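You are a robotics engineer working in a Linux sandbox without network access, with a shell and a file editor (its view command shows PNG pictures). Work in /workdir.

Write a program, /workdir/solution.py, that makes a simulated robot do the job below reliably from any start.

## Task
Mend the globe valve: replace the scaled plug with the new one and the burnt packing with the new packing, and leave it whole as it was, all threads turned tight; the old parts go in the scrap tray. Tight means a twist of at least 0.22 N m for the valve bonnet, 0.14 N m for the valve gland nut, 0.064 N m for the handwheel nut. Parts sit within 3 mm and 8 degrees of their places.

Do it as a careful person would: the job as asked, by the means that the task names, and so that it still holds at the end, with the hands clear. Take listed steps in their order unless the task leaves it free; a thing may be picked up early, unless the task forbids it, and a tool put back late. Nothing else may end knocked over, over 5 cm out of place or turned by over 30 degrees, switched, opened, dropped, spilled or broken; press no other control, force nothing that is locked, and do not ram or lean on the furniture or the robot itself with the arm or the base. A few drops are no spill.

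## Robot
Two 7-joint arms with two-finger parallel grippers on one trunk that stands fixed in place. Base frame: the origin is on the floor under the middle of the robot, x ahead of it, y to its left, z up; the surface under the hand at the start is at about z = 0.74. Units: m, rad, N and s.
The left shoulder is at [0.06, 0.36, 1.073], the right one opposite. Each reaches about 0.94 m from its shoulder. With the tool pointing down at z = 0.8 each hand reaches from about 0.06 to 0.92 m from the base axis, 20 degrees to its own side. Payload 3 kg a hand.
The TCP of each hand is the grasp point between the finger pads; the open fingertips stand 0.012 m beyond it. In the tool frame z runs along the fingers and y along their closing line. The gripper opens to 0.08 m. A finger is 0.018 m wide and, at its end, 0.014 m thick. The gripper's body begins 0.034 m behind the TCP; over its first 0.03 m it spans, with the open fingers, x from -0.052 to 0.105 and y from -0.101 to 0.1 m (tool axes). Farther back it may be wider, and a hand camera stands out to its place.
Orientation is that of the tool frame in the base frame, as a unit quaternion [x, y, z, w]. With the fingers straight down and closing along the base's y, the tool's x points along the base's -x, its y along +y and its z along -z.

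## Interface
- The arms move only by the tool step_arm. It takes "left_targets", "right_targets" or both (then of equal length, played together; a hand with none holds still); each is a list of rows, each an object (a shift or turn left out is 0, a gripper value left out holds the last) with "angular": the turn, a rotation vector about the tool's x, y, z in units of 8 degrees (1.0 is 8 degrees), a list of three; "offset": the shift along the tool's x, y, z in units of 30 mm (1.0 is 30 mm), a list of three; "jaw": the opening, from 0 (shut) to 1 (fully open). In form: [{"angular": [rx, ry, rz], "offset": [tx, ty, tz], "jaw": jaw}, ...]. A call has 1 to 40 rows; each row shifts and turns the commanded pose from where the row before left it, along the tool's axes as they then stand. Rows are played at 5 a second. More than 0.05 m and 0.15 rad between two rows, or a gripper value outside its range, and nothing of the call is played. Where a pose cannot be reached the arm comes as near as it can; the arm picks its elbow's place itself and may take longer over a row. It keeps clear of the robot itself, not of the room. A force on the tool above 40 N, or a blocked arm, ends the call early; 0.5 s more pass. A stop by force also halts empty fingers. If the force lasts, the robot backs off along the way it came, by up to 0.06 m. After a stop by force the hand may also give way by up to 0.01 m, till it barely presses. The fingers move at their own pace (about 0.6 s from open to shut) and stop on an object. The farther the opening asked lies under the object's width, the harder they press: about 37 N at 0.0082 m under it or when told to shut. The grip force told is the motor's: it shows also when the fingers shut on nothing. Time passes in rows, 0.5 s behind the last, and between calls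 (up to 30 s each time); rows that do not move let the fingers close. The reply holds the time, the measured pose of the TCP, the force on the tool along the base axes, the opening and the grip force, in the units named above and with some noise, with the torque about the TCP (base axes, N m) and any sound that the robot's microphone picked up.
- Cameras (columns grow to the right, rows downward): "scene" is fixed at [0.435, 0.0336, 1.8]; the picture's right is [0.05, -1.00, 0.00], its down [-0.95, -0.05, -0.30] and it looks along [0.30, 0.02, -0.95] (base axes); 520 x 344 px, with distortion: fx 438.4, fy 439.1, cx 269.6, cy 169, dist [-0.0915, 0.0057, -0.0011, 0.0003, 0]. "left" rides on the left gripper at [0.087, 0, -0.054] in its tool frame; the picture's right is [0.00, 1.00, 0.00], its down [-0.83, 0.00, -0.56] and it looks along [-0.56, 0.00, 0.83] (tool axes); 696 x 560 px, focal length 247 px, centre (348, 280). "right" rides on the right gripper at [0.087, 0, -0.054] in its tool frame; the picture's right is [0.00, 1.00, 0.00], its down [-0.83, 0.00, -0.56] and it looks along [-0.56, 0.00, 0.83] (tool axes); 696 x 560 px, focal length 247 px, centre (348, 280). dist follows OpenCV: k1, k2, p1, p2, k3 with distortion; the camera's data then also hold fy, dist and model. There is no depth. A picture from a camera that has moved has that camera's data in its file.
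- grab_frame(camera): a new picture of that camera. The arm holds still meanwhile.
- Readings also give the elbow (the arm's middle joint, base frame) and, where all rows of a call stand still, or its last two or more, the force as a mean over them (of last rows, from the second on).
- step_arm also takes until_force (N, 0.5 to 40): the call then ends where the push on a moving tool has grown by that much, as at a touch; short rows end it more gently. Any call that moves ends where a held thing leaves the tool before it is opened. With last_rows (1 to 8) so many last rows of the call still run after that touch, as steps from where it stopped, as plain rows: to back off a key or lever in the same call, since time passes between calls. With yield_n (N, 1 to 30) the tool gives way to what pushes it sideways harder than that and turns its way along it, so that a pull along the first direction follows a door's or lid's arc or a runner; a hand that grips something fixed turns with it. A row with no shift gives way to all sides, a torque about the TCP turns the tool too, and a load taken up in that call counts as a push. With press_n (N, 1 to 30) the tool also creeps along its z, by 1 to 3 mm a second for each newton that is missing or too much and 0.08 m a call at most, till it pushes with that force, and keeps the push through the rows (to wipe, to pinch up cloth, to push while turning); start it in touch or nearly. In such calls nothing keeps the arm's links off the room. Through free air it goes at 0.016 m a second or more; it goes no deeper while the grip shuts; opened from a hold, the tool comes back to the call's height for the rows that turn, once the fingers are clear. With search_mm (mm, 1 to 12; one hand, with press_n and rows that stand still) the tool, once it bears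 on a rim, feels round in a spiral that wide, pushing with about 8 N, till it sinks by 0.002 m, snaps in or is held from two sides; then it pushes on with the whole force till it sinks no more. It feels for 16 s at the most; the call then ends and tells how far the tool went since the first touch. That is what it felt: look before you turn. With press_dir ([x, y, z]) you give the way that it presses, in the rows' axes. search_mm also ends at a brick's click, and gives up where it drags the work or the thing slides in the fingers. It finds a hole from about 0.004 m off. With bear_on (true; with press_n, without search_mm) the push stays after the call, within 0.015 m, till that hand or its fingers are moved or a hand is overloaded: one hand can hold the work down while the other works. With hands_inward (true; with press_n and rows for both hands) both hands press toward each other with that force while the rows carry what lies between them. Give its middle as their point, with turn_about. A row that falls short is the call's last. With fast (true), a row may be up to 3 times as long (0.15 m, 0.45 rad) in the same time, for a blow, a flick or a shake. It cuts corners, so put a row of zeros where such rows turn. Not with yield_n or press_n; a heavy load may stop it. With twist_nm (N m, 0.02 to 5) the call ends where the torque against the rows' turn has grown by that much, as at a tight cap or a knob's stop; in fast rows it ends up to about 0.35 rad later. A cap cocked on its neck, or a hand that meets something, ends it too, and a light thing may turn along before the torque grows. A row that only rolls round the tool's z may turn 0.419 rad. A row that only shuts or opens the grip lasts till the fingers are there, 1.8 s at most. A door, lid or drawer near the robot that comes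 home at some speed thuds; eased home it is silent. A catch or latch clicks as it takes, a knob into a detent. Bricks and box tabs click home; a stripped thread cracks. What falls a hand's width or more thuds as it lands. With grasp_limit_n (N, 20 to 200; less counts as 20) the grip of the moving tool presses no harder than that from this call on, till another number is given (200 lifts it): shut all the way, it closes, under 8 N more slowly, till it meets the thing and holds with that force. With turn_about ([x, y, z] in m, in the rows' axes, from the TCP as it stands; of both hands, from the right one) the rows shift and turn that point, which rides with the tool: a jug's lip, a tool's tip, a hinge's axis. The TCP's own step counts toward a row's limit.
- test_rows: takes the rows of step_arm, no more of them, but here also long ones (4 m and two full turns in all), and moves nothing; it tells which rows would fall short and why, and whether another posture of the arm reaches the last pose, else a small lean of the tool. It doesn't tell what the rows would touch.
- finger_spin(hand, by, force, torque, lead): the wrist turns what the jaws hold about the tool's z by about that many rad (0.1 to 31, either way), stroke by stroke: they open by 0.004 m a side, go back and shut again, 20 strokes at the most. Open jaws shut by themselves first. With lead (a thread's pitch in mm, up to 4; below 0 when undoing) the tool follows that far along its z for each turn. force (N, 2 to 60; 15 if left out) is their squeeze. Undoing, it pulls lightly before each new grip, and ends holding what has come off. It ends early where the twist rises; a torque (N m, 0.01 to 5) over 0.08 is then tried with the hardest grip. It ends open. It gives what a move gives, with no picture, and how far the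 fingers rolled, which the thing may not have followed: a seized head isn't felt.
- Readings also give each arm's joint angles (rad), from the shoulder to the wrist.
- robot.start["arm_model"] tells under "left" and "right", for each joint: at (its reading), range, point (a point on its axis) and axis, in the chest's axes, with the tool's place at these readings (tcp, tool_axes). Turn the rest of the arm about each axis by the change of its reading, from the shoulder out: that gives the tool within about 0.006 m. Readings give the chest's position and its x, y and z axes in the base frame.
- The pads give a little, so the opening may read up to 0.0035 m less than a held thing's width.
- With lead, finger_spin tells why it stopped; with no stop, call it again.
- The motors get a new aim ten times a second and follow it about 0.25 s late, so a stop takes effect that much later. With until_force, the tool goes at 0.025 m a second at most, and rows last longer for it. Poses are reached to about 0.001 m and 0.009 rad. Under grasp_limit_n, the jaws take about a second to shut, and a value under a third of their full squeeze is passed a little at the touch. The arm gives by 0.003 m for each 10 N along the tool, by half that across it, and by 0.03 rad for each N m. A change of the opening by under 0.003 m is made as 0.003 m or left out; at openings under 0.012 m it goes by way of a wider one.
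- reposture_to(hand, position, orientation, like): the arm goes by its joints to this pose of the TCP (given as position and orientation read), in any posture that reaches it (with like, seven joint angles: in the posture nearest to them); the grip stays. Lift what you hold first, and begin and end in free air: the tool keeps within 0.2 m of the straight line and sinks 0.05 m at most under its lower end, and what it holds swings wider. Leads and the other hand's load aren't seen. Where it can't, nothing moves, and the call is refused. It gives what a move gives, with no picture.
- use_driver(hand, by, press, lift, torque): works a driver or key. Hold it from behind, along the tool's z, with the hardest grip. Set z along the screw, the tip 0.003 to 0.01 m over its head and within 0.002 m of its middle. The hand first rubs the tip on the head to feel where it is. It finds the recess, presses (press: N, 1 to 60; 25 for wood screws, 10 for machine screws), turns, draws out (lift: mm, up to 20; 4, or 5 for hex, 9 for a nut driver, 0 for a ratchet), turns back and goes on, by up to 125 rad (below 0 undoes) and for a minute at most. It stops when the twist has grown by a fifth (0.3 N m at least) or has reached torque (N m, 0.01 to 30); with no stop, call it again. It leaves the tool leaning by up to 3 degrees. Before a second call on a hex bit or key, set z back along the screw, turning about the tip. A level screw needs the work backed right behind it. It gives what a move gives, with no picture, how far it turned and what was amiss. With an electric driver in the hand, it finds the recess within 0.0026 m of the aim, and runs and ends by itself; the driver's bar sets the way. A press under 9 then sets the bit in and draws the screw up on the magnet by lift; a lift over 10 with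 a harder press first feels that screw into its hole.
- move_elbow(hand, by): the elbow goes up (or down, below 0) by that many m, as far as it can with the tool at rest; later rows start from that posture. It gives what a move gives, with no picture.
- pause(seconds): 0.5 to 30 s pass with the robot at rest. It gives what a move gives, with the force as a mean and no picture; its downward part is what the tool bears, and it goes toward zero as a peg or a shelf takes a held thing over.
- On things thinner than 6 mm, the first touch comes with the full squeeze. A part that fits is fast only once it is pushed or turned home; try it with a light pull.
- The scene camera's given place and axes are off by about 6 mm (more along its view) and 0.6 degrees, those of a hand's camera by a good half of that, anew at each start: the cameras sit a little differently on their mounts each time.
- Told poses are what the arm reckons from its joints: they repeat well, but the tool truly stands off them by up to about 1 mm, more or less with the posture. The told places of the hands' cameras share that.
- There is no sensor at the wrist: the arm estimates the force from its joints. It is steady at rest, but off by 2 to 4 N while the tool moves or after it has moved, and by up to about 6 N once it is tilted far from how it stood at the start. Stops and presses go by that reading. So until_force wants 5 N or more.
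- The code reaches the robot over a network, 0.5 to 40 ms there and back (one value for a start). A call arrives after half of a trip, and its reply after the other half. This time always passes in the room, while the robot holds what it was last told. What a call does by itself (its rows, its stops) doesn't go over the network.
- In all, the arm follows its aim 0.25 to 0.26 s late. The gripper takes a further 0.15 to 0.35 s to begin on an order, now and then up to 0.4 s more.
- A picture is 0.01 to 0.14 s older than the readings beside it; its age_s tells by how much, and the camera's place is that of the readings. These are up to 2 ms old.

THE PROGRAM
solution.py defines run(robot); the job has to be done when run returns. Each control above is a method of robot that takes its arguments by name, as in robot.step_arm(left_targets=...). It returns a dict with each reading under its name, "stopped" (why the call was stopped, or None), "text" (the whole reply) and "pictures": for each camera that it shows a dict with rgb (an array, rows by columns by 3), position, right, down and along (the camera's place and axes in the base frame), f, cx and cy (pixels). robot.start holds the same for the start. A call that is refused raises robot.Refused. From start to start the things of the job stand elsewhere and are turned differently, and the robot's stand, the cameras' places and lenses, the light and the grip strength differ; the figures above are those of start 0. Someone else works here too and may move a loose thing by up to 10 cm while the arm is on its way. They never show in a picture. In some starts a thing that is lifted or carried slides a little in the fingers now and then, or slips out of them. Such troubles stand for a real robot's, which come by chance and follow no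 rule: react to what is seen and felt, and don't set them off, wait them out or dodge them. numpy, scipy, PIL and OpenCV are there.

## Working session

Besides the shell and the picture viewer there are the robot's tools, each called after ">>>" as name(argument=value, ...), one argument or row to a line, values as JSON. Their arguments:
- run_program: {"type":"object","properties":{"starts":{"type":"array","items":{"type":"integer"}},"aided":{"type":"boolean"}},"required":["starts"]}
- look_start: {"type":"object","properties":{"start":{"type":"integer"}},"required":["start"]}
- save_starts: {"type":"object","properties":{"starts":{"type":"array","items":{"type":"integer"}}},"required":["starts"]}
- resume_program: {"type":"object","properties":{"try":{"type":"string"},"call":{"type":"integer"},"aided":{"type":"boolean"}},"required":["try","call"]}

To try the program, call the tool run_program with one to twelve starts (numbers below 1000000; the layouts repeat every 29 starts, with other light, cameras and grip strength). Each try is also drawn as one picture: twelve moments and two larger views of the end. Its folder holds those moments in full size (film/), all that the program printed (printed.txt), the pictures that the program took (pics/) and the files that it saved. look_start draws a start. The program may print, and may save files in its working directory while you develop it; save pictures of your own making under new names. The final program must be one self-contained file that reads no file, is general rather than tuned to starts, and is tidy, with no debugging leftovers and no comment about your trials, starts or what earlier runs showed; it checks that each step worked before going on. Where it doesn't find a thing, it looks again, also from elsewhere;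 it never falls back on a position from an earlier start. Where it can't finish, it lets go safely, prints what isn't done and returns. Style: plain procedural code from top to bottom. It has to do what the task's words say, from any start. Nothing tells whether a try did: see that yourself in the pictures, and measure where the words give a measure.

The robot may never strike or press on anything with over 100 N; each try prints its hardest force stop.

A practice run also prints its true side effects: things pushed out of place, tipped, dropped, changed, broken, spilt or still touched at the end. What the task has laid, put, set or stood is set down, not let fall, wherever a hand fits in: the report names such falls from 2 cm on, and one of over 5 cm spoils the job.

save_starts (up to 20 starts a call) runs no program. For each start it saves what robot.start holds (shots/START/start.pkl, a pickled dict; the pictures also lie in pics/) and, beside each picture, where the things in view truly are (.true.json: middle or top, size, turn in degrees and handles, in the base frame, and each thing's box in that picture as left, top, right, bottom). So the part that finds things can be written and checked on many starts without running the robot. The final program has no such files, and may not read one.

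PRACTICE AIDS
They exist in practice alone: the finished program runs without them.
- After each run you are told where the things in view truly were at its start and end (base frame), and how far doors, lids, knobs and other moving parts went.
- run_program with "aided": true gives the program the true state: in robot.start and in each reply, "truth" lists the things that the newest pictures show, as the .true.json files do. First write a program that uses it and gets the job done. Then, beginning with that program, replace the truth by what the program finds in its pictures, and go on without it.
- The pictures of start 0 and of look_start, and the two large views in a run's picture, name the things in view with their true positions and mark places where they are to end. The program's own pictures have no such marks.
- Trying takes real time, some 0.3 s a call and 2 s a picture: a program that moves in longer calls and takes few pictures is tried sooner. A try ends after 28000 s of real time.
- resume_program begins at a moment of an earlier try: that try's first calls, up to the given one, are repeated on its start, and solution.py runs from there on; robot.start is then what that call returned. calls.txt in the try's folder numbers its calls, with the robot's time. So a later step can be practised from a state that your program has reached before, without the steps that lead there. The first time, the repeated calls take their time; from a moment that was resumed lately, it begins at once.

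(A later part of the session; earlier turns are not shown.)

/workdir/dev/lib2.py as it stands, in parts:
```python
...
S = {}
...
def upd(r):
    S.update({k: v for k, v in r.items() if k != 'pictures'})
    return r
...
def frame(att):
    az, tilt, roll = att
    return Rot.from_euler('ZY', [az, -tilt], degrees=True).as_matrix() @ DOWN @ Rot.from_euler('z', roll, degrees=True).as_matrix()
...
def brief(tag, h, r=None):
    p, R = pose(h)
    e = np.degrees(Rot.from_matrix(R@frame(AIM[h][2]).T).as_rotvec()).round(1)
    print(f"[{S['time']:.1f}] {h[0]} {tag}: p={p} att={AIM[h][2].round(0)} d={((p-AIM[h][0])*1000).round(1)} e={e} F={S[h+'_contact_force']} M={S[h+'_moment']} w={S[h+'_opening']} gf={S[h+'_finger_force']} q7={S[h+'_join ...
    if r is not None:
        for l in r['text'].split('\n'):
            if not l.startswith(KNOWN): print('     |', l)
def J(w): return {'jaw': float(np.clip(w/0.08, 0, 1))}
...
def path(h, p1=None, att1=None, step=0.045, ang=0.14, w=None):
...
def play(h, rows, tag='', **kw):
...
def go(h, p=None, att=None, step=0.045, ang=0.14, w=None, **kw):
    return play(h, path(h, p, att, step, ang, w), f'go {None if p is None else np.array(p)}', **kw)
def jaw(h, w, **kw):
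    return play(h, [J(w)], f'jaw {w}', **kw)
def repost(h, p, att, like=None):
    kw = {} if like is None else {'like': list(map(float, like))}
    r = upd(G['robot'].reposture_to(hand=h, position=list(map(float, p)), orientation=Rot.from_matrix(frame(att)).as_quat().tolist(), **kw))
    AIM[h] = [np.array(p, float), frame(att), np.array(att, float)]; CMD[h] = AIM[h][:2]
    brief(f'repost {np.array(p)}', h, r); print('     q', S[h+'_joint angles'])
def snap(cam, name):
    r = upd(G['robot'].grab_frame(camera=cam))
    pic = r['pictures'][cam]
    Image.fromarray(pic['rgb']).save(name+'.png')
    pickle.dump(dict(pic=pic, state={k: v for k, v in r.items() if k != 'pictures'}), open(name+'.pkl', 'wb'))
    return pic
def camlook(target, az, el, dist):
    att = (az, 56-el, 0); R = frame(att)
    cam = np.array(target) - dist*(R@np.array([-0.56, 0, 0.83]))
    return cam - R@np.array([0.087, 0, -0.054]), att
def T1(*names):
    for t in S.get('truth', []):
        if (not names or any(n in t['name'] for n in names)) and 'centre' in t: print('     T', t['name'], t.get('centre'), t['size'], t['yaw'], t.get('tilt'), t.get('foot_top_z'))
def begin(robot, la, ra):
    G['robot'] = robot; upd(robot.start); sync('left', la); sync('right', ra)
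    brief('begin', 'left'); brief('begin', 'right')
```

```bash
cd /workdir; cat dev/lib2.py > solution.py; cat >> solution.py <<'EOF'
def run(robot):
    begin(robot, (-80, 46, 0), (50, 38, -180))
    x, y = 0.631, -0.020
    h = 'right'
    jaw(h, 0.05)
    go(h, [0.59, -0.07, 0.90])
    go(h, [0.55, -0.2, 0.95], (0, 0, -180))
    go(h, None, (0, 0, 0), ang=0.44, fast=True)
    h = 'left'
    go(h, [0.648, 0.367, 0.85], (0, 0, 0), w=0.04)
    go(h, [0.648, 0.367, 0.757], step=0.03)
    jaw(h, 0)
    go(h, [0.648, 0.367, 0.96])
    go(h, [x, y, 0.96])
    go(h, [x, y, 0.938])
    snap(h, 'a0'); T1('new packing', 'spindle', 'bonnet')
    go(h, [x, y, 0.878], step=0.005, until_force=6)
    snap(h, 'a1'); T1('new packing', 'spindle', 'bonnet')
    jaw(h, 0.035)
    go(h, [x, y, 0.96])
    snap(h, 'a2'); T1('new packing', 'spindle', 'bonnet')
    go(h, *camlook([x, y, 0.87], -80, 5, 0.33), w=0.08)
    h = 'right'
    go(h, [0.4306, -0.2006, 0.80], w=0.035)
    go(h, [0.4306, -0.2006, 0.7542], step=0.03)
    jaw(h, 0)
    go(h, [0.4306, -0.2006, 0.95])
    go(h, [x, y, 0.95])
    go(h, [x, y, 0.935])
    snap(h, 'a3'); T1('follower')
    go(h, [x, y, 0.885], step=0.005, until_force=6)
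    jaw(h, 0.035)
    snap(h, 'a4'); T1('follower')
    go(h, [x, y, 0.95])
    go(h, [0.5, -0.281, 0.95], w=0.048)
    go(h, [0.5, -0.281, 0.7758], step=0.03)
    jaw(h, 0)
    go(h, [0.5, -0.281, 0.97])
    go(h, [x, y, 0.97])
    go(h, None, (205, 0, 0), ang=0.44, fast=True)
    go(h, [x, y, 0.955])
    snap(h, 'a5'); T1('gland nut')
    go(h, [x, y, 0.89], step=0.005, until_force=6)
    snap(h, 'a6'); snap('left', 'a6l'); T1('gland nut', 'bonnet', 'follower', 'packing')
    for i in range(7):
        p = np.array([x, y, S['right_position'][2]-0.0005])
        r = play(h, path(h, p-[0, 0, 0.00125], (-85, 0, 0), ang=0.41), 'turn', twist_nm=0.1)
        snap(h, f'b{i}'); T1('gland nut', 'bonnet', 'body')
        if r['stopped']: break
        play(h, [J(0.04)]+path(h, None, (205, 0, 0), ang=0.44)+[J(0)], 'back', fast=True)
EOF
```

```text
(no output)
```

>>> resume_program(
  try="017_start1",
  call=346,
  aided=true,
)

```text
start 1: the program ran to its end; ended at 707 s after 41 calls; force stops 0; side effects: globe gland is still touched; picture: runs/022_start1/film.png
truly, at the start (base frame, m): new plug middle [0.574, 0.22, 0.774], turned 75.0 degrees; new packing middle [0.648, 0.367, 0.745], turned 31.0 degrees; red handwheel middle [0.635, -0.02, 0.9], turned -90.0 degrees; wheel washer middle [0.635, -0.02, 0.907], turned -90.0 degrees; valve bonnet middle [0.635, -0.02, 0.836], turned -90.0 degrees; valve gland nut middle [0.635, -0.02, 0.868], turned -90.0 degrees; handwheel nut middle [0.635, -0.02, 0.916], turned -90.0 degrees; globe scrap top [0.661, -0.273, 0.744], turned -114.0 degrees; scrap tray middle [0.661, -0.273, 0.751], turned -114.0 degrees; valve spares board middle [0.622, 0.217, 0.75], turned -85.0 degrees; globe valve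 body middle [0.635, -0.02, 0.781], turned -90.0 degrees
truly, at the end (base frame, m): valve spindle middle [0.632, -0.02, 0.87], turned -92.0 degrees; red handwheel middle [0.5, -0.101, 0.745], turned -89.0 degrees; wheel washer middle [0.499, -0.101, 0.752], turned -90.0 degrees; valve bonnet middle [0.631, -0.02, 0.842], turned 34.0 degrees; valve gland nut middle [0.631, -0.02, 0.879], turned -76.0 degrees; handwheel nut middle [0.5, -0.201, 0.746], turned -90.0 degrees; scaled plug middle [0.65, -0.3, 0.769], turned -89.0 degrees; burnt packing middle [0.664, -0.273, 0.749], turned -96.0 degrees; globe scrap top [0.661, -0.273, 0.744], turned -114.0 degrees; globe valve body middle [0.631, -0.02, 0.781], turned -90.0 degrees; valve spares board middle [0.622, 0.217, 0.75], turned -85.0 degrees; globe valve leaflet middle [0.886, -0.049, 0.873], turned -84.0 degrees; scrap tray middle [0.661, -0.273, 0.751], turned -114.0 degrees
```

```bash
cd /workdir; tail -1 runs/022_start1/calls.txt; cut -c1-230 runs/022_start1/log.txt | grep -E "T |until|turn|back|\||jaw 0 " | sed 's/\[0.041, 0.041, 0.048\]//; s/\[0.14, 0.09, 0.082\]//'
```

```text
387 707.0 s grab_frame
[661.9] l jaw 0 : p=[0.6485 0.3665 0.757 ] att=[0. 0. 0.] d=[ 0.5 -0.5  0. ] e=[ 0.2 -0.1  0.1] F=[1.3, -0.3, 0.2] M=[-0.15, 0.18, -0.09] w=0.0166 gf=37.6 q7=-0.216
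     T new packing [0.63, -0.02, 0.927] [0.017, 0.017, 0.011] 31.0 0 [0.921, 0.932]
     T valve spindle [0.631, -0.02, 0.87] [0.018, 0.018, 0.092] -91.0 0 [0.824, 0.915]
     T valve bonnet [0.631, -0.02, 0.842]  34.0 0 [0.818, 0.866]
[670.0] l go [ 0.631 -0.02   0.878] {'until_force': 6}: p=[ 0.6312 -0.0199  0.8828] att=[0. 0. 0.] d=[0.2 0.1 4.8] e=[-0.1 -0.1  0. ] F=[0.6, -0.4, 0.0] M=[-0.05, 0.0, 0.04] w=0.0166 gf=38.3 q7=0.511
     | stopped in row 12 (left hand): the force on the tool changed by as much as was asked; the commanded pose now lies on the row's line, as far along as the tool got
     T new packing [0.63, -0.02, 0.872] [0.017, 0.017, 0.011] 31.0 0 [0.866, 0.877]
     T valve spindle [0.631, -0.02, 0.87] [0.018, 0.018, 0.092] -92.0 2 [0.824, 0.916]
     T valve bonnet [0.631, -0.02, 0.842]  34.0 0 [0.818, 0.866]
     T new packing [0.631, -0.02, 0.872] [0.017, 0.017, 0.011] 31.0 0 [0.866, 0.877]
     T valve spindle [0.632, -0.02, 0.87] [0.018, 0.018, 0.092] -92.0 0 [0.824, 0.915]
     T valve bonnet [0.631, -0.02, 0.842]  34.0 0 [0.818, 0.866]
[679.1] r jaw 0 : p=[ 0.4307 -0.1997  0.7542] att=[0. 0. 0.] d=[0.1 0.9 0. ] e=[-0.1 -0.2 -0.2] F=[0.8, 0.3, 0.9] M=[0.13, 0.05, -0.05] w=0.0166 gf=37.9 q7=0.885
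     T gland follower [0.631, -0.02, 0.926] [0.017, 0.017, 0.009] -89.0 0 [0.922, 0.931]
[686.9] r go [ 0.631 -0.02   0.885] {'until_force': 6}: p=[ 0.6316 -0.0199  0.8909] att=[0. 0. 0.] d=[0.6 0.1 5.9] e=[-0.1 -0.2 -0.2] F=[-1.0, -0.2, 1.8] M=[-0.12, -0.18, -0.24] w=0.0166 gf=37.6 q7=0.808
     | stopped in row 10 (right hand): the force on the tool changed by as much as was asked; the commanded pose now lies on the row's line, as far along as the tool got
     T gland follower [0.631, -0.02, 0.882] [0.017, 0.017, 0.009] -89.0 0 [0.877, 0.886]
[695.4] r jaw 0 : p=[ 0.4993 -0.2804  0.7747] att=[0. 0. 0.] d=[-0.7  0.6 -1.1] e=[-0.1  0.  -0.1] F=[-0.6, 0.5, 0.6] M=[-0.1, -0.08, -0.06] w=0.0288 gf=38.4 q7=0.571
     T valve gland nut [0.63, -0.02, 0.935] [0.029, 0.029, 0.032] -65.0 0 [0.919, 0.951]
[705.7] r go [ 0.631 -0.02   0.89 ] {'until_force': 6}: p=[ 0.6319 -0.0192  0.8983] att=[205.   0.   0.] d=[0.9 0.8 8.3] e=[ 0.   0.  -0.3] F=[1.2, 0.4, 1.0] M=[-0.03, -0.14, -0.12] w=0.0288 gf=38.1 q7=-2.508
     | stopped in row 13 (right hand): the force on the tool changed by as much as was asked; the commanded pose now lies on the row's line, as far along as the tool got
     T valve bonnet [0.631, -0.02, 0.842]  34.0 0 [0.818, 0.866]
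     T valve gland nut [0.631, -0.02, 0.879] [0.029, 0.029, 0.032] -65.0 0 [0.863, 0.895]
     T burnt packing [0.664, -0.273, 0.749] [0.017, 0.017, 0.011] -96.0 0 [0.744, 0.755]
[707.0] r turn {'twist_nm': 0.1}: p=[ 0.6319 -0.0193  0.8983] att=[-85.   0.   0.] d=[0.9 0.7 1.7] e=[  0.   -0.2 -80.6] F=[-0.2, -1.7, 2.5] M=[-0.03, -0.23, -0.05] w=0.0288 gf=37.9 q7=-2.344
     | stopped in row 2 (right hand): the torque grew by the amount asked; the commanded pose is now the measured one
     T valve bonnet [0.631, -0.02, 0.842]  34.0 0 [0.818, 0.866]
     T valve gland nut [0.631, -0.02, 0.879] [0.029, 0.029, 0.032] -76.0 0 [0.863, 0.895]
     T globe valve body [0.631, -0.02, 0.781]  -90.0 0 [0.74, 0.822]
```

```bash
cd /workdir; cat dev/lib2.py > solution.py; cat >> solution.py <<'EOF'
def run(robot):
    begin(robot, (-80, 51, 0), (196, 0, 0))
    x, y = 0.631, -0.020
    h = 'right'
    for i in range(8):
        p = np.array([x, y, S['right_position'][2]-0.0005])
        r = play(h, path(h, p-[0, 0, 0.00125], (-85, 0, 0), ang=0.41), 'turn', twist_nm=0.3)
        snap(h, f'b{i}'); T1('gland nut', 'bonnet', 'body')
        if r['stopped']: break
        play(h, [J(0.04)]+path(h, None, (205, 0, 0), ang=0.44)+[J(0)], 'back', fast=True)
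    r = upd(robot.finger_spin(hand=h, by=8, force=30, torque=0.3, lead=1.5)); brief('spin', h, r)
    snap(h, 'c'); T1('gland nut', 'bonnet', 'body')
EOF
```

```text
(no output)
```

>>> resume_program(
  try="022_start1",
  call=387,
  aided=true,
)

```text
start 1: the program ran to its end; ended at 749 s after 7 calls; force stops 0; side effects: none; picture: runs/023_start1/film.png
truly, at the start (base frame, m): new plug middle [0.574, 0.22, 0.774], turned 75.0 degrees; new packing middle [0.648, 0.367, 0.745], turned 31.0 degrees; red handwheel middle [0.635, -0.02, 0.9], turned -90.0 degrees; wheel washer middle [0.635, -0.02, 0.907], turned -90.0 degrees; valve bonnet middle [0.635, -0.02, 0.836], turned -90.0 degrees; valve gland nut middle [0.635, -0.02, 0.868], turned -90.0 degrees; handwheel nut middle [0.635, -0.02, 0.916], turned -90.0 degrees; globe scrap top [0.661, -0.273, 0.744], turned -114.0 degrees; scrap tray middle [0.661, -0.273, 0.751], turned -114.0 degrees; valve spares board middle [0.622, 0.217, 0.75], turned -85.0 degrees; globe valve body middle [0.635, -0.02, 0.781], turned -90.0 degrees
truly, at the end (base frame, m): valve spindle middle [0.632, -0.02, 0.87], turned -92.0 degrees; gland follower middle [0.631, -0.02, 0.882], turned -89.0 degrees; red handwheel middle [0.5, -0.101, 0.745], turned -89.0 degrees; wheel washer middle [0.499, -0.101, 0.752], turned -90.0 degrees; valve bonnet middle [0.631, -0.02, 0.842], turned 34.0 degrees; valve gland nut middle [0.631, -0.02, 0.876], turned -153.0 degrees; handwheel nut middle [0.5, -0.201, 0.746], turned -90.0 degrees; scaled plug middle [0.65, -0.3, 0.769], turned -89.0 degrees; burnt packing middle [0.664, -0.273, 0.749], turned -96.0 degrees; globe scrap top [0.661, -0.273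, 0.744], turned -114.0 degrees; globe valve body middle [0.631, -0.02, 0.781], turned -90.0 degrees; valve spares board middle [0.622, 0.217, 0.75], turned -85.0 degrees; globe valve leaflet middle [0.886, -0.049, 0.873], turned -84.0 degrees; scrap tray middle [0.661, -0.273, 0.751], turned -114.0 degrees
```

```bash
cd /workdir; tail -1 runs/023_start1/calls.txt; cut -c1-330 runs/023_start1/log.txt | grep -E "T |until|turn|spin|\||jaw 0 " | sed 's/\[0.041, 0.041, 0.048\]//; s/\[0.14, 0.09, 0.082\]//'
```

```text
394 749.1 s grab_frame
[711.9] r turn {'twist_nm': 0.3}: p=[ 0.631  -0.0191  0.8975] att=[-85.   0.   0.] d=[0.  0.9 0.8] e=[ 0.4 -0.1  0.1] F=[1.3, 4.9, -0.8] M=[-0.23, -0.05, -0.11] w=0.0288 gf=37.9 q7=2.066
     T valve bonnet [0.631, -0.02, 0.842]  34.0 0 [0.818, 0.866]
     T valve gland nut [0.631, -0.02, 0.878] [0.029, 0.029, 0.032] 5.0 0 [0.862, 0.894]
     T globe valve body [0.631, -0.02, 0.781]  -90.0 0 [0.74, 0.822]
[718.4] r turn {'twist_nm': 0.3}: p=[ 0.6308 -0.0195  0.8967] att=[-85.   0.   0.] d=[-0.2  0.5  1.6] e=[   0.5    0.5 -129. ] F=[-0.7, 0.7, 1.2] M=[-0.11, -0.09, -0.09] w=0.0294 gf=38.3 q7=-1.641
     | stopped in row 4 (right hand): the torque grew by the amount asked; the commanded pose is now the measured one
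     T valve bonnet [0.631, -0.02, 0.842]  34.0 0 [0.818, 0.866]
     T valve gland nut [0.631, -0.02, 0.878] [0.029, 0.029, 0.032] -54.0 0 [0.862, 0.894]
     T globe valve body [0.631, -0.02, 0.781]  -90.0 0 [0.74, 0.822]
[749.1] r spin: p=[ 0.6312 -0.0194  0.8947] att=[-85.   0.   0.] d=[ 0.4  0.1 -2. ] e=[  0.4  -0.6 132.5] F=[-0.8, 0.5, 0.5] M=[0.03, -0.16, -0.16] w=0.0454 gf=0.1 q7=-0.194
     | fingers rolled: 7.994
     | strokes: 4
     T valve bonnet [0.631, -0.02, 0.842]  34.0 0 [0.818, 0.866]
     T valve gland nut [0.631, -0.02, 0.876] [0.029, 0.029, 0.032] -153.0 0 [0.86, 0.892]
     T globe valve body [0.631, -0.02, 0.781]  -90.0 0 [0.74, 0.822]
```

```bash
cd /workdir; cat dev/lib2.py > solution.py; cat >> solution.py <<'EOF'
def run(robot):
    begin(robot, (-80, 51, 0), (47, 0, 0))
    x, y = 0.631, -0.020
    h = 'right'
    play(h, [J(0.04)]+path(h, [x, y, 0.8947], (205, 0, 0), ang=0.44)+[J(0)], 'back', fast=True)
    for i in range(5):
        p = np.array([x, y, S['right_position'][2]-0.0003])
        r = play(h, path(h, p-[0, 0, 0.0012], (-75, 0, 0), ang=0.41), 'turn')
        snap(h, f'b{i}'); T1('gland nut', 'bonnet', 'body')
        if r['stopped']: break
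        play(h, [J(0.04)]+path(h, None, (205, 0, 0), ang=0.44)+[J(0)], 'back', fast=True)
    r = upd(robot.finger_spin(hand=h, by=14, force=30, torque=0.3, lead=1.5)); brief('spin', h, r)
    snap(h, 'c'); T1('gland nut', 'bonnet', 'body')
EOF
```

```text
(no output)
```

>>> resume_program(
  try="023_start1",
  call=394,
  aided=true,
)

```text
start 1: the program ran to its end; ended at 832 s after 18 calls; force stops 0; side effects: none; picture: runs/024_start1/film.png
truly, at the start (base frame, m): new plug middle [0.574, 0.22, 0.774], turned 75.0 degrees; new packing middle [0.648, 0.367, 0.745], turned 31.0 degrees; red handwheel middle [0.635, -0.02, 0.9], turned -90.0 degrees; wheel washer middle [0.635, -0.02, 0.907], turned -90.0 degrees; valve bonnet middle [0.635, -0.02, 0.836], turned -90.0 degrees; valve gland nut middle [0.635, -0.02, 0.868], turned -90.0 degrees; handwheel nut middle [0.635, -0.02, 0.916], turned -90.0 degrees; globe scrap top [0.661, -0.273, 0.744], turned -114.0 degrees; scrap tray middle [0.661, -0.273, 0.751], turned -114.0 degrees; valve spares board middle [0.622, 0.217, 0.75], turned -85.0 degrees; globe valve body middle [0.635, -0.02, 0.781], turned -90.0 degrees
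truly, at the end (base frame, m): valve spindle middle [0.632, -0.02, 0.87], turned -92.0 degrees; red handwheel middle [0.5, -0.101, 0.745], turned -89.0 degrees; wheel washer middle [0.499, -0.101, 0.752], turned -90.0 degrees; valve bonnet middle [0.631, -0.02, 0.836], turned 44.0 degrees; valve gland nut middle [0.631, -0.02, 0.868], turned -58.0 degrees; handwheel nut middle [0.5, -0.201, 0.746], turned -90.0 degrees; scaled plug middle [0.65, -0.3, 0.769], turned -89.0 degrees; burnt packing middle [0.664, -0.273, 0.749], turned -96.0 degrees; globe scrap top [0.661, -0.273, 0.744], turned -114.0 degrees; globe valve body middle [0.631, -0.02, 0.781], turned -90.0 degrees; valve spares board middle [0.622, 0.217, 0.75], turned -85.0 degrees; globe valve leaflet middle [0.886, -0.049, 0.873], turned -84.0 degrees; scrap tray middle [0.661, -0.273, 0.751], turned -114.0 degrees
```

```bash
cd /workdir; tail -1 runs/024_start1/calls.txt; cut -c1-330 runs/024_start1/log.txt | grep -E "T |until|turn|spin|\||jaw 0 " | sed 's/\[0.041, 0.041, 0.048\]//; s/\[0.14, 0.09, 0.082\]//'
```

```text
412 832.0 s grab_frame
[755.2] r turn : p=[ 0.6313 -0.0199  0.8944] att=[-75.   0.   0.] d=[0.3 0.1 0.7] e=[-0.1 -0.1 -0.6] F=[3.6, 4.7, 0.7] M=[-0.1, -0.04, -0.21] w=0.0288 gf=37.8 q7=1.794
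     T valve bonnet [0.631, -0.02, 0.842]  34.0 0 [0.818, 0.866]
     T valve gland nut [0.631, -0.02, 0.875] [0.029, 0.029, 0.032] -74.0 0 [0.859, 0.891]
     T globe valve body [0.631, -0.02, 0.781]  -90.0 0 [0.74, 0.822]
[762.9] r turn : p=[ 0.6312 -0.0201  0.8928] att=[-75.   0.   0.] d=[ 0.2 -0.1  0.4] e=[-0.1 -0.1 -0.5] F=[3.8, 1.6, 0.2] M=[0.0, 0.13, -0.12] w=0.0294 gf=38.0 q7=1.789
     T valve bonnet [0.631, -0.02, 0.842]  34.0 0 [0.818, 0.866]
     T valve gland nut [0.631, -0.02, 0.874] [0.029, 0.029, 0.032] 6.0 0 [0.858, 0.89]
     T globe valve body [0.631, -0.02, 0.781]  -90.0 0 [0.74, 0.822]
[770.6] r turn : p=[ 0.6311 -0.0205  0.8914] att=[-75.   0.   0.] d=[ 0.1 -0.5  0.3] e=[ 0.3 -0.  -0.5] F=[2.6, 3.0, -0.2] M=[-0.29, 0.05, -0.1] w=0.0294 gf=38.0 q7=1.782
     T valve bonnet [0.631, -0.02, 0.841]  161.0 0 [0.817, 0.865]
     T valve gland nut [0.631, -0.02, 0.873] [0.029, 0.029, 0.032] 85.0 0 [0.857, 0.889]
     T globe valve body [0.631, -0.02, 0.781]  -90.0 0 [0.74, 0.822]
[778.3] r turn : p=[ 0.6313 -0.0207  0.8905] att=[-75.   0.   0.] d=[ 0.3 -0.7  0.3] e=[ 0.1 -0.1 -0.8] F=[2.8, 3.8, 0.6] M=[-0.28, 0.11, -0.07] w=0.0288 gf=37.7 q7=1.791
     T valve bonnet [0.631, -0.02, 0.84]  -119.0 0 [0.816, 0.864]
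     T valve gland nut [0.631, -0.02, 0.872] [0.029, 0.029, 0.032] 164.0 0 [0.856, 0.888]
     T globe valve body [0.631, -0.02, 0.781]  -90.0 0 [0.74, 0.822]
[786.2] r turn : p=[ 0.6311 -0.0203  0.8899] att=[-75.   0.   0.] d=[ 0.1 -0.3  0.5] e=[ 0.  -0.2 -0.8] F=[3.8, 4.3, 1.0] M=[-0.24, -0.03, 0.02] w=0.0294 gf=38.0 q7=1.791
     T valve bonnet [0.631, -0.02, 0.839]  -39.0 0 [0.815, 0.863]
     T valve gland nut [0.631, -0.02, 0.871] [0.029, 0.029, 0.032] -116.0 0 [0.855, 0.887]
     T globe valve body [0.631, -0.02, 0.781]  -90.0 0 [0.74, 0.822]
[832.0] r spin: p=[ 0.6311 -0.0202  0.8857] att=[205.   0.   0.] d=[ 0.1 -0.2 -3.7] e=[ -0.1  -0.  117.7] F=[-0.5, -1.2, 1.1] M=[-0.15, 0.02, -0.04] w=0.0454 gf=0.1 q7=1.161
     | fingers rolled: 10.681
     | strokes: 5
     | stopped: the twist at the wrist rose to the torque asked for
     T valve bonnet [0.631, -0.02, 0.836]  44.0 0 [0.812, 0.86]
     T valve gland nut [0.631, -0.02, 0.868] [0.029, 0.029, 0.032] -58.0 0 [0.852, 0.884]
     T globe valve body [0.631, -0.02, 0.781]  -90.0 0 [0.74, 0.822]
```

```bash
cd /workdir; cat dev/lib2.py > solution.py; cat >> solution.py <<'EOF'
def run(robot):
    begin(robot, (-80, 51, 0), (-37, 0, 0))
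    x, y = 0.631, -0.020
    h = 'right'
    for t in (0.3, 0.36, 0.45, 0.6, 0.9):
        r = upd(robot.finger_spin(hand=h, by=0.6, force=30, torque=t, lead=1.5)); brief(f'spin {t}', h, r)
        snap(h, 'c'); T1('gland nut', 'bonnet', 'body')
EOF
```

```text
(no output)
```

>>> resume_program(
  try="024_start1",
  call=412,
  aided=true,
)

```text
start 1: the program ran to its end; ended at 904 s after 10 calls; force stops 0; side effects: none; picture: runs/025_start1/film.png
truly, at the start (base frame, m): new plug middle [0.574, 0.22, 0.774], turned 75.0 degrees; new packing middle [0.648, 0.367, 0.745], turned 31.0 degrees; red handwheel middle [0.635, -0.02, 0.9], turned -90.0 degrees; wheel washer middle [0.635, -0.02, 0.907], turned -90.0 degrees; valve bonnet middle [0.635, -0.02, 0.836], turned -90.0 degrees; valve gland nut middle [0.635, -0.02, 0.868], turned -90.0 degrees; handwheel nut middle [0.635, -0.02, 0.916], turned -90.0 degrees; globe scrap top [0.661, -0.273, 0.744], turned -114.0 degrees; scrap tray middle [0.661, -0.273, 0.751], turned -114.0 degrees; valve spares board middle [0.622, 0.217, 0.75], turned -85.0 degrees; globe valve body middle [0.635, -0.02, 0.781], turned -90.0 degrees
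truly, at the end (base frame, m): valve spindle middle [0.632, -0.02, 0.87], turned -92.0 degrees; red handwheel middle [0.5, -0.101, 0.745], turned -89.0 degrees; wheel washer middle [0.499, -0.101, 0.752], turned -90.0 degrees; valve bonnet middle [0.631, -0.02, 0.836], turned 34.0 degrees; valve gland nut middle [0.631, -0.02, 0.868], turned -68.0 degrees; handwheel nut middle [0.5, -0.201, 0.746], turned -90.0 degrees; scaled plug middle [0.65, -0.3, 0.769], turned -89.0 degrees; burnt packing middle [0.664, -0.273, 0.749], turned -96.0 degrees; globe scrap top [0.661, -0.273, 0.744], turned -114.0 degrees; globe valve body middle [0.631, -0.02, 0.781], turned -90.0 degrees; valve spares board middle [0.622, 0.217, 0.75], turned -85.0 degrees; globe valve leaflet middle [0.886, -0.049, 0.873], turned -84.0 degrees; scrap tray middle [0.661, -0.273, 0.751], turned -114.0 degrees
```

```bash
cd /workdir; tail -1 runs/025_start1/calls.txt; cut -c1-330 runs/025_start1/log.txt | grep -E "T |until|turn|spin|\||jaw 0 " | sed 's/\[0.041, 0.041, 0.048\]//; s/\[0.14, 0.09, 0.082\]//'
```

```text
422 903.7 s grab_frame
[846.6] r spin 0.3: p=[ 0.6312 -0.0199  0.8857] att=[-37.   0.   0.] d=[0.1 0.2 0. ] e=[ -0.   -0.1 -27. ] F=[-0.4, -1.0, -0.2] M=[0.0, -0.16, -0.06] w=0.0458 gf=0.0 q7=1.588
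     | fingers rolled: 0.332
     | strokes: 2
     | stopped: the twist at the wrist rose to the torque asked for
     T valve bonnet [0.631, -0.02, 0.836]  37.0 0 [0.812, 0.86]
     T valve gland nut [0.631, -0.02, 0.868] [0.029, 0.029, 0.032] -64.0 0 [0.852, 0.884]
     T globe valve body [0.631, -0.02, 0.781]  -90.0 0 [0.74, 0.822]
[859.6] r spin 0.36: p=[ 0.6312 -0.0199  0.8857] att=[-37.   0.   0.] d=[0.1 0.2 0. ] e=[  0.    0.  -31.2] F=[-0.3, 1.0, 0.5] M=[-0.29, -0.23, -0.13] w=0.0448 gf=0.1 q7=1.658
     | fingers rolled: 0.017
     | strokes: 2
     | stopped: the twist at the wrist rose to the torque asked for
     T valve bonnet [0.631, -0.02, 0.836]  34.0 0 [0.812, 0.86]
     T valve gland nut [0.631, -0.02, 0.868] [0.029, 0.029, 0.032] -67.0 0 [0.852, 0.884]
     T globe valve body [0.631, -0.02, 0.781]  -90.0 0 [0.74, 0.822]
[882.7] r spin 0.45: p=[ 0.6311 -0.0197  0.8858] att=[-37.   0.   0.] d=[0.  0.4 0.1] e=[-0.1  0.1 -7.7] F=[-1.1, 0.0, 0.4] M=[-0.23, -0.24, -0.11] w=0.0442 gf=0.1 q7=1.203
     | fingers rolled: 0.593
     | strokes: 3
     T valve bonnet [0.631, -0.02, 0.836]  34.0 0 [0.812, 0.86]
     T valve gland nut [0.631, -0.02, 0.868] [0.029, 0.029, 0.032] -67.0 0 [0.852, 0.884]
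     T globe valve body [0.631, -0.02, 0.781]  -90.0 0 [0.74, 0.822]
[889.6] r spin 0.6: p=[ 0.6312 -0.0197  0.8858] att=[-37.   0.   0.] d=[0.1 0.4 0.1] e=[  0.1   0.2 -41.9] F=[-0.1, 0.4, 0.2] M=[-0.14, 0.09, -0.16] w=0.0454 gf=0.1 q7=1.777
     | fingers rolled: 0.593
     | strokes: 1
     T valve bonnet [0.631, -0.02, 0.836]  34.0 0 [0.812, 0.86]
     T valve gland nut [0.631, -0.02, 0.868] [0.029, 0.029, 0.032] -68.0 0 [0.852, 0.884]
     T globe valve body [0.631, -0.02, 0.781]  -90.0 0 [0.74, 0.822]
[903.7] r spin 0.9: p=[ 0.6313 -0.0195  0.8861] att=[-37.   0.   0.] d=[0.2 0.6 0.4] e=[  0.4   0.4 -31.2] F=[-0.3, 0.5, -0.1] M=[-0.09, -0.1, 0.01] w=0.0458 gf=0.1 q7=1.623
     | fingers rolled: 0.593
     | strokes: 1
     T valve bonnet [0.631, -0.02, 0.836]  34.0 0 [0.812, 0.86]
     T valve gland nut [0.631, -0.02, 0.868] [0.029, 0.029, 0.032] -68.0 0 [0.852, 0.884]
     T globe valve body [0.631, -0.02, 0.781]  -90.0 0 [0.74, 0.822]
```

```bash
cd /workdir; cat dev/lib2.py > solution.py; cat >> solution.py <<'EOF'
def run(robot):
    begin(robot, (-80, 51, 0), (-68, 0, 0))
    x, y = 0.631, -0.020
    h = 'right'
    go(h, [x, y, 0.95])
    go(h, [0.5, -0.1005, 0.95], (0, 0, 0), ang=0.44, w=0.075, fast=True)
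    go(h, [0.5, -0.1005, 0.7533], step=0.03)
    jaw(h, 0)
    go(h, [0.5, -0.1005, 0.95], step=0.03)
    go(h, [x+0.0005, y, 0.95], step=0.03)
    go(h, [x+0.0005, y, 0.935])
    snap(h, 'w0'); snap('left', 'w0l'); T1('handwheel', 'washer', 'spindle')
    go(h, [x+0.0005, y, 0.903], step=0.003, until_force=6)
    snap(h, 'w1'); T1('handwheel', 'washer', 'spindle')
    jaw(h, 0.075)
    go(h, [x, y, 0.96])
    snap(h, 'w2'); T1('handwheel', 'washer', 'spindle')
    go(h, [0.5, -0.201, 0.95], w=0.035)
    go(h, [0.5, -0.201, 0.7564], step=0.03)
    jaw(h, 0)
    go(h, [0.5, -0.201, 0.96])
    z = frame((-80, 84, 0))[:, 2]
    W = np.array([x, y, 0.898])-0.003*z
    repost('left', W-0.1*z, (-80, 84, 0), like=[0.15,0.75,0.21,1.81,1.83,1.16,-2.69])
    go('left', W, step=0.02, until_force=10)
    jaw('left', 0)
    snap('left', 'w3l'); T1('handwheel', 'washer', 'spindle')
    go(h, [x, y, 0.96])
    go(h, [x, y, 0.945], (205, 0, 0), ang=0.44, fast=True)
    snap(h, 'w4'); snap('left', 'w4l'); T1('nut', 'spindle')
    go(h, [x, y, 0.922], step=0.003, until_force=6)
    snap(h, 'w5'); T1('wheel nut', 'spindle')
    for i in range(6):
        p = np.array([x, y, S['right_position'][2]-0.0003])
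        r = play(h, path(h, p-[0, 0, 0.0006], (-75, 0, 0), ang=0.41), 'turn')
        snap(h, f'b{i}'); T1('wheel', 'spindle')
        if r['stopped']: break
        play(h, [J(0.028)]+path(h, None, (205, 0, 0), ang=0.44)+[J(0)], 'back', fast=True)
    r = upd(robot.finger_spin(hand=h, by=14, force=20, torque=0.1, lead=0.8)); brief('spin', h, r)
    snap(h, 'c'); T1('wheel', 'spindle')
    for t in (0.1, 0.13, 0.17, 0.25):
        r = upd(robot.finger_spin(hand=h, by=0.5, force=38, torque=t, lead=0.8)); brief(f'spin {t}', h, r)
        snap(h, 'c'); T1('wheel', 'spindle')
EOF
```

```text
(no output)
```

>>> resume_program(
  try="025_start1",
  call=422,
  aided=true,
)

```text
start 1: the program ran to its end; ended at 1088 s after 56 calls; force stops 1, the hardest at 40 N; side effects: globe wheel is still touched; picture: runs/026_start1/film.png
truly, at the start (base frame, m): new plug middle [0.574, 0.22, 0.774], turned 75.0 degrees; new packing middle [0.648, 0.367, 0.745], turned 31.0 degrees; red handwheel middle [0.635, -0.02, 0.9], turned -90.0 degrees; wheel washer middle [0.635, -0.02, 0.907], turned -90.0 degrees; valve bonnet middle [0.635, -0.02, 0.836], turned -90.0 degrees; valve gland nut middle [0.635, -0.02, 0.868], turned -90.0 degrees; handwheel nut middle [0.635, -0.02, 0.916], turned -90.0 degrees; globe scrap top [0.661, -0.273, 0.744], turned -114.0 degrees; scrap tray middle [0.661, -0.273, 0.751], turned -114.0 degrees; valve spares board middle [0.622, 0.217, 0.75], turned -85.0 degrees; globe valve body middle [0.635, -0.02, 0.781], turned -90.0 degrees
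truly, at the end (base frame, m): valve spindle middle [0.631, -0.02, 0.87], turned -91.0 degrees; red handwheel middle [0.631, -0.02, 0.9], turned -87.0 degrees; wheel washer middle [0.631, -0.02, 0.907], turned -54.0 degrees; valve bonnet middle [0.631, -0.02, 0.836], turned 34.0 degrees; valve gland nut middle [0.631, -0.02, 0.868], turned -67.0 degrees; handwheel nut middle [0.631, -0.02, 0.916], turned 112.0 degrees; scaled plug middle [0.65, -0.3, 0.769], turned -89.0 degrees; burnt packing middle [0.664, -0.273, 0.749], turned -96.0 degrees; globe scrap top [0.661, -0.273, 0.744], turned -114.0 degrees; globe valve body middle [0.631, -0.02, 0.781], turned -90.0 degrees; globe valve leaflet middle [0.886, -0.049, 0.873], turned -84.0 degrees; valve spares board middle [0.622, 0.217, 0.75], turned -85.0 degrees; scrap tray middle [0.661, -0.273, 0.751], turned -114.0 degrees
```

```bash
cd /workdir; tail -1 runs/026_start1/calls.txt; cut -c1-330 runs/026_start1/log.txt | grep -E "T |until|turn|spin|\||jaw 0 " | grep -v "washer\|gland" | sed -E 's/\] \[0.0[0-9]+, 0.0[0-9]+, 0.0[0-9]+\]/]/'
```

```text
478 1088.3 s grab_frame
     | stops so far: 1, the hardest at 40 N
     | stopped in row 7 (right hand): the force on the tool passed its limit at 40 N (the readings are from after the stop); the commanded pose is now the measured one
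[909.9] r jaw 0 : p=[ 0.5001 -0.1008  0.7524] att=[0. 0. 0.] d=[ 0.   0.  -0.1] e=[ 0.   0.3 -0.1] F=[-0.2, -0.2, 1.4] M=[-0.06, 0.14, -0.06] w=0.0534 gf=38.0 q7=0.475
     | stops so far: 1, the hardest at 40 N
     | stops so far: 1, the hardest at 40 N
     | stops so far: 1, the hardest at 40 N
     | stops so far: 1, the hardest at 40 N
     T valve spindle [0.632, -0.02, 0.87] -92.0 0 [0.824, 0.915]
     T red handwheel [0.631, -0.02, 0.928] -89.0 1 [0.922, 0.933]
     T handwheel nut [0.5, -0.201, 0.746] -90.0 0 [0.74, 0.753]
[917.8] r go [ 0.6315 -0.02    0.903 ] {'until_force': 6}: p=[ 0.6318 -0.0196  0.9072] att=[0. 0. 0.] d=[0.3 0.4 4.2] e=[-0.3 -0.2  0. ] F=[-0.9, -0.8, 1.2] M=[0.04, -0.02, -0.21] w=0.0534 gf=37.9 q7=0.524
     | stops so far: 1, the hardest at 40 N
     | stopped in row 11 (right hand): the force on the tool changed by as much as was asked; the commanded pose now lies on the row's line, as far along as the tool got
     T valve spindle [0.632, -0.02, 0.87] -92.0 0 [0.824, 0.916]
     T red handwheel [0.631, -0.02, 0.9] -89.0 1 [0.895, 0.905]
     T handwheel nut [0.5, -0.201, 0.746] -90.0 0 [0.74, 0.753]
     | stops so far: 1, the hardest at 40 N
     | stops so far: 1, the hardest at 40 N
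     T valve spindle [0.632, -0.02, 0.87] -92.0 0 [0.824, 0.915]
     T red handwheel [0.632, -0.02, 0.9] -89.0 0 [0.895, 0.905]
     T handwheel nut [0.5, -0.201, 0.746] -90.0 0 [0.74, 0.753]
     | stops so far: 1, the hardest at 40 N
     | stops so far: 1, the hardest at 40 N
[926.4] r jaw 0 : p=[ 0.4992 -0.2009  0.7565] att=[0. 0. 0.] d=[-0.8  0.1  0.1] e=[0.  0.2 0. ] F=[-0.4, 0.2, 1.0] M=[-0.17, -0.26, -0.11] w=0.016 gf=37.3 q7=0.272
     | stops so far: 1, the hardest at 40 N
     | stops so far: 1, the hardest at 40 N
     | stops so far: 1, the hardest at 40 N
[934.0] l go [ 0.6305 -0.0171  0.8983] {'until_force': 10}: p=[ 0.63   -0.0172  0.8991] att=[-80.  84.   0.] d=[-0.5 -0.1  0.8] e=[ 0.2 -0.1  0.1] F=[2.2, -2.1, -3.2] M=[-0.22, 0.1, -0.5] w=0.0797 gf=0.1 q7=-2.683
     | stops so far: 1, the hardest at 40 N
[935.9] l jaw 0 : p=[ 0.6301 -0.0171  0.8992] att=[-80.  84.   0.] d=[-0.4 -0.   0.9] e=[ 0.2 -0.1  0.1] F=[2.2, -2.2, -3.2] M=[-0.21, 0.1, -0.49] w=0.0544 gf=37.7 q7=-2.684
     | stops so far: 1, the hardest at 40 N
     T valve spindle [0.631, -0.02, 0.87] -92.0 1 [0.824, 0.916]
     T red handwheel [0.631, -0.02, 0.9] -89.0 0 [0.895, 0.905]
     T handwheel nut [0.5, -0.201, 0.95] -90.0 0 [0.944, 0.957]
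     | stops so far: 1, the hardest at 40 N
     | stops so far: 1, the hardest at 40 N
     T valve spindle [0.631, -0.02, 0.87] -91.0 0 [0.824, 0.916]
     T handwheel nut [0.631, -0.022, 0.936] 115.0 0 [0.929, 0.942]
[943.5] r go [ 0.631 -0.02   0.922] {'until_force': 6}: p=[ 0.6306 -0.0206  0.9307] att=[205.   0.   0.] d=[-0.4 -0.6  8.7] e=[ 0.   0.  -0.3] F=[-0.9, 0.6, 1.4] M=[0.05, -0.38, 0.07] w=0.016 gf=38.5 q7=-2.84
     | stops so far: 1, the hardest at 40 N
     | stopped in row 8 (right hand): the force on the tool changed by as much as was asked; the commanded pose now lies on the row's line, as far along as the tool got
     T valve spindle [0.631, -0.02, 0.87] -89.0 1 [0.824, 0.916]
     T handwheel nut [0.631, -0.021, 0.921] 115.0 1 [0.914, 0.927]
[946.6] r turn : p=[ 0.6307 -0.0204  0.9303] att=[-75.   0.   0.] d=[-0.3 -0.4  0.5] e=[ 0.3 -0.   0.6] F=[0.8, 2.1, 0.4] M=[0.09, 0.03, -0.06] w=0.016 gf=38.6 q7=1.721
     | stops so far: 1, the hardest at 40 N
     T red handwheel [0.631, -0.021, 0.901] -89.0 1 [0.895, 0.906]
     T handwheel nut [0.631, -0.021, 0.92] -164.0 0 [0.914, 0.927]
     | stops so far: 1, the hardest at 40 N
[954.7] r turn : p=[ 0.6309 -0.0199  0.9292] att=[-75.   0.   0.] d=[-0.1  0.1  0.3] e=[0.1 0.1 0.1] F=[-1.2, -0.5, 2.7] M=[-0.31, -0.18, -0.04] w=0.016 gf=37.8 q7=1.73
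     | stops so far: 1, the hardest at 40 N
     T red handwheel [0.631, -0.02, 0.901] -89.0 1 [0.895, 0.906]
     T handwheel nut [0.631, -0.02, 0.92] -77.0 0 [0.913, 0.926]
     | stops so far: 1, the hardest at 40 N
[962.0] r turn : p=[ 0.6306 -0.0198  0.9286] att=[-75.   0.   0.] d=[-0.4  0.2  0.5] e=[ 0.1 -0.1  0.2] F=[0.4, -1.0, 0.7] M=[-0.24, 0.04, 0.13] w=0.016 gf=38.0 q7=1.733
     | stops so far: 1, the hardest at 40 N
     T red handwheel [0.631, -0.02, 0.9] -88.0 1 [0.895, 0.906]
     T handwheel nut [0.631, -0.02, 0.919] 17.0 0 [0.912, 0.926]
     | stops so far: 1, the hardest at 40 N
[969.4] r turn : p=[ 0.631  -0.0203  0.9276] att=[-75.   0.   0.] d=[ 0.  -0.3  0. ] e=[ 0.1  0.1 -0. ] F=[-0.4, 0.4, 1.6] M=[-0.21, 0.11, -0.07] w=0.016 gf=37.9 q7=1.728
     | stops so far: 1, the hardest at 40 N
     T red handwheel [0.631, -0.02, 0.9] -88.0 1 [0.895, 0.906]
     T handwheel nut [0.631, -0.021, 0.918] 103.0 0 [0.912, 0.925]
     | stops so far: 1, the hardest at 40 N
[976.7] r turn : p=[ 0.631  -0.0199  0.9267] att=[-75.   0.   0.] d=[0.  0.1 0.5] e=[-0.2  0.1 -0.2] F=[-1.8, -0.4, 4.3] M=[-0.32, -0.03, 0.12] w=0.016 gf=37.7 q7=1.735
     | stops so far: 1, the hardest at 40 N
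     T red handwheel [0.631, -0.02, 0.9] -88.0 1 [0.895, 0.906]
     T handwheel nut [0.631, -0.02, 0.918] -165.0 1 [0.911, 0.924]
     | stops so far: 1, the hardest at 40 N
[984.0] r turn : p=[ 0.6307 -0.0198  0.9262] att=[-75.   0.   0.] d=[-0.3  0.2  0.3] e=[0.2 0.  0.1] F=[-0.5, 0.4, 0.5] M=[-0.12, -0.2, 0.0] w=0.016 gf=38.2 q7=1.728
     | stops so far: 1, the hardest at 40 N
     T red handwheel [0.631, -0.02, 0.901] -88.0 1 [0.895, 0.906]
     T handwheel nut [0.631, -0.021, 0.917] -73.0 1 [0.911, 0.924]
     | stops so far: 1, the hardest at 40 N
[1040.2] r spin: p=[ 0.6298 -0.0202  0.9257] att=[205.   0.   0.] d=[-1.2 -0.2 -0.2] e=[ 0.1 -0.1 -7.4] F=[-0.2, 0.4, 0.3] M=[-0.12, -0.08, -0.14] w=0.0272 gf=0.1 q7=-2.768
     | stops so far: 1, the hardest at 40 N
     | fingers rolled: 10.14
     | strokes: 7
     | stopped: the twist at the wrist rose to the torque asked for
     T valve spindle [0.631, -0.02, 0.87] -94.0 0 [0.824, 0.916]
     T red handwheel [0.631, -0.02, 0.9] -88.0 1 [0.895, 0.906]
     T handwheel nut [0.631, -0.02, 0.916] 109.0 0 [0.909, 0.923]
[1052.1] r spin 0.1: p=[ 0.6297 -0.0201  0.9257] att=[205.   0.   0.] d=[-1.3 -0.1 -0.2] e=[ 0.  -0.1 -8.3] F=[-0.6, 0.3, 1.4] M=[-0.14, -0.16, -0.3] w=0.0262 gf=0.1 q7=-2.747
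     | stops so far: 1, the hardest at 40 N
     | fingers rolled: 0.017
     | strokes: 2
     | stopped: the twist at the wrist rose to the torque asked for
     T valve spindle [0.631, -0.02, 0.87] -94.0 0 [0.824, 0.916]
     T red handwheel [0.631, -0.02, 0.9] -87.0 1 [0.895, 0.906]
     T handwheel nut [0.631, -0.02, 0.916] 109.0 0 [0.909, 0.923]
[1064.1] r spin 0.13: p=[ 0.6296 -0.0202  0.9258] att=[205.   0.   0.] d=[-1.4 -0.2 -0.1] e=[ 0.  -0.1 -9.4] F=[0.3, 0.4, 0.8] M=[-0.25, -0.06, -0.01] w=0.0262 gf=0.1 q7=-2.728
     | stops so far: 1, the hardest at 40 N
     | fingers rolled: 0.0
     | strokes: 2
     | stopped: the twist at the wrist rose to the torque asked for
     T valve spindle [0.631, -0.02, 0.87] -94.0 0 [0.824, 0.916]
     T red handwheel [0.631, -0.02, 0.9] -87.0 1 [0.895, 0.906]
     T handwheel nut [0.631, -0.02, 0.916] 109.0 0 [0.909, 0.923]
[1076.1] r spin 0.17: p=[ 0.6295 -0.0199  0.9258] att=[205.   0.   0.] d=[-1.5  0.1 -0.1] e=[ 0.  -0.2 -9.9] F=[0.3, 0.5, -0.1] M=[-0.16, -0.08, -0.15] w=0.0262 gf=0.0 q7=-2.717
     | stops so far: 1, the hardest at 40 N
     | fingers rolled: 0.0
     | strokes: 2
     | stopped: the twist at the wrist rose to the torque asked for
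     T valve spindle [0.631, -0.02, 0.87] -95.0 0 [0.824, 0.916]
     T red handwheel [0.631, -0.02, 0.9] -87.0 1 [0.895, 0.906]
     T handwheel nut [0.631, -0.02, 0.916] 109.0 0 [0.909, 0.923]
[1088.3] r spin 0.25: p=[ 0.6295 -0.0197  0.9258] att=[205.   0.   0.] d=[-1.5  0.3 -0.1] e=[  0.   -0.1 -16.3] F=[-0.9, 0.1, 0.8] M=[-0.22, -0.27, -0.07] w=0.0269 gf=0.0 q7=-2.609
     | stops so far: 1, the hardest at 40 N
     | fingers rolled: 0.035
     | strokes: 2
     | stopped: the twist at the wrist rose to the torque asked for
     T valve spindle [0.631, -0.02, 0.87] -91.0 0 [0.824, 0.916]
     T red handwheel [0.631, -0.02, 0.9] -87.0 1 [0.895, 0.905]
     T handwheel nut [0.631, -0.02, 0.916] 112.0 0 [0.909, 0.923]
```

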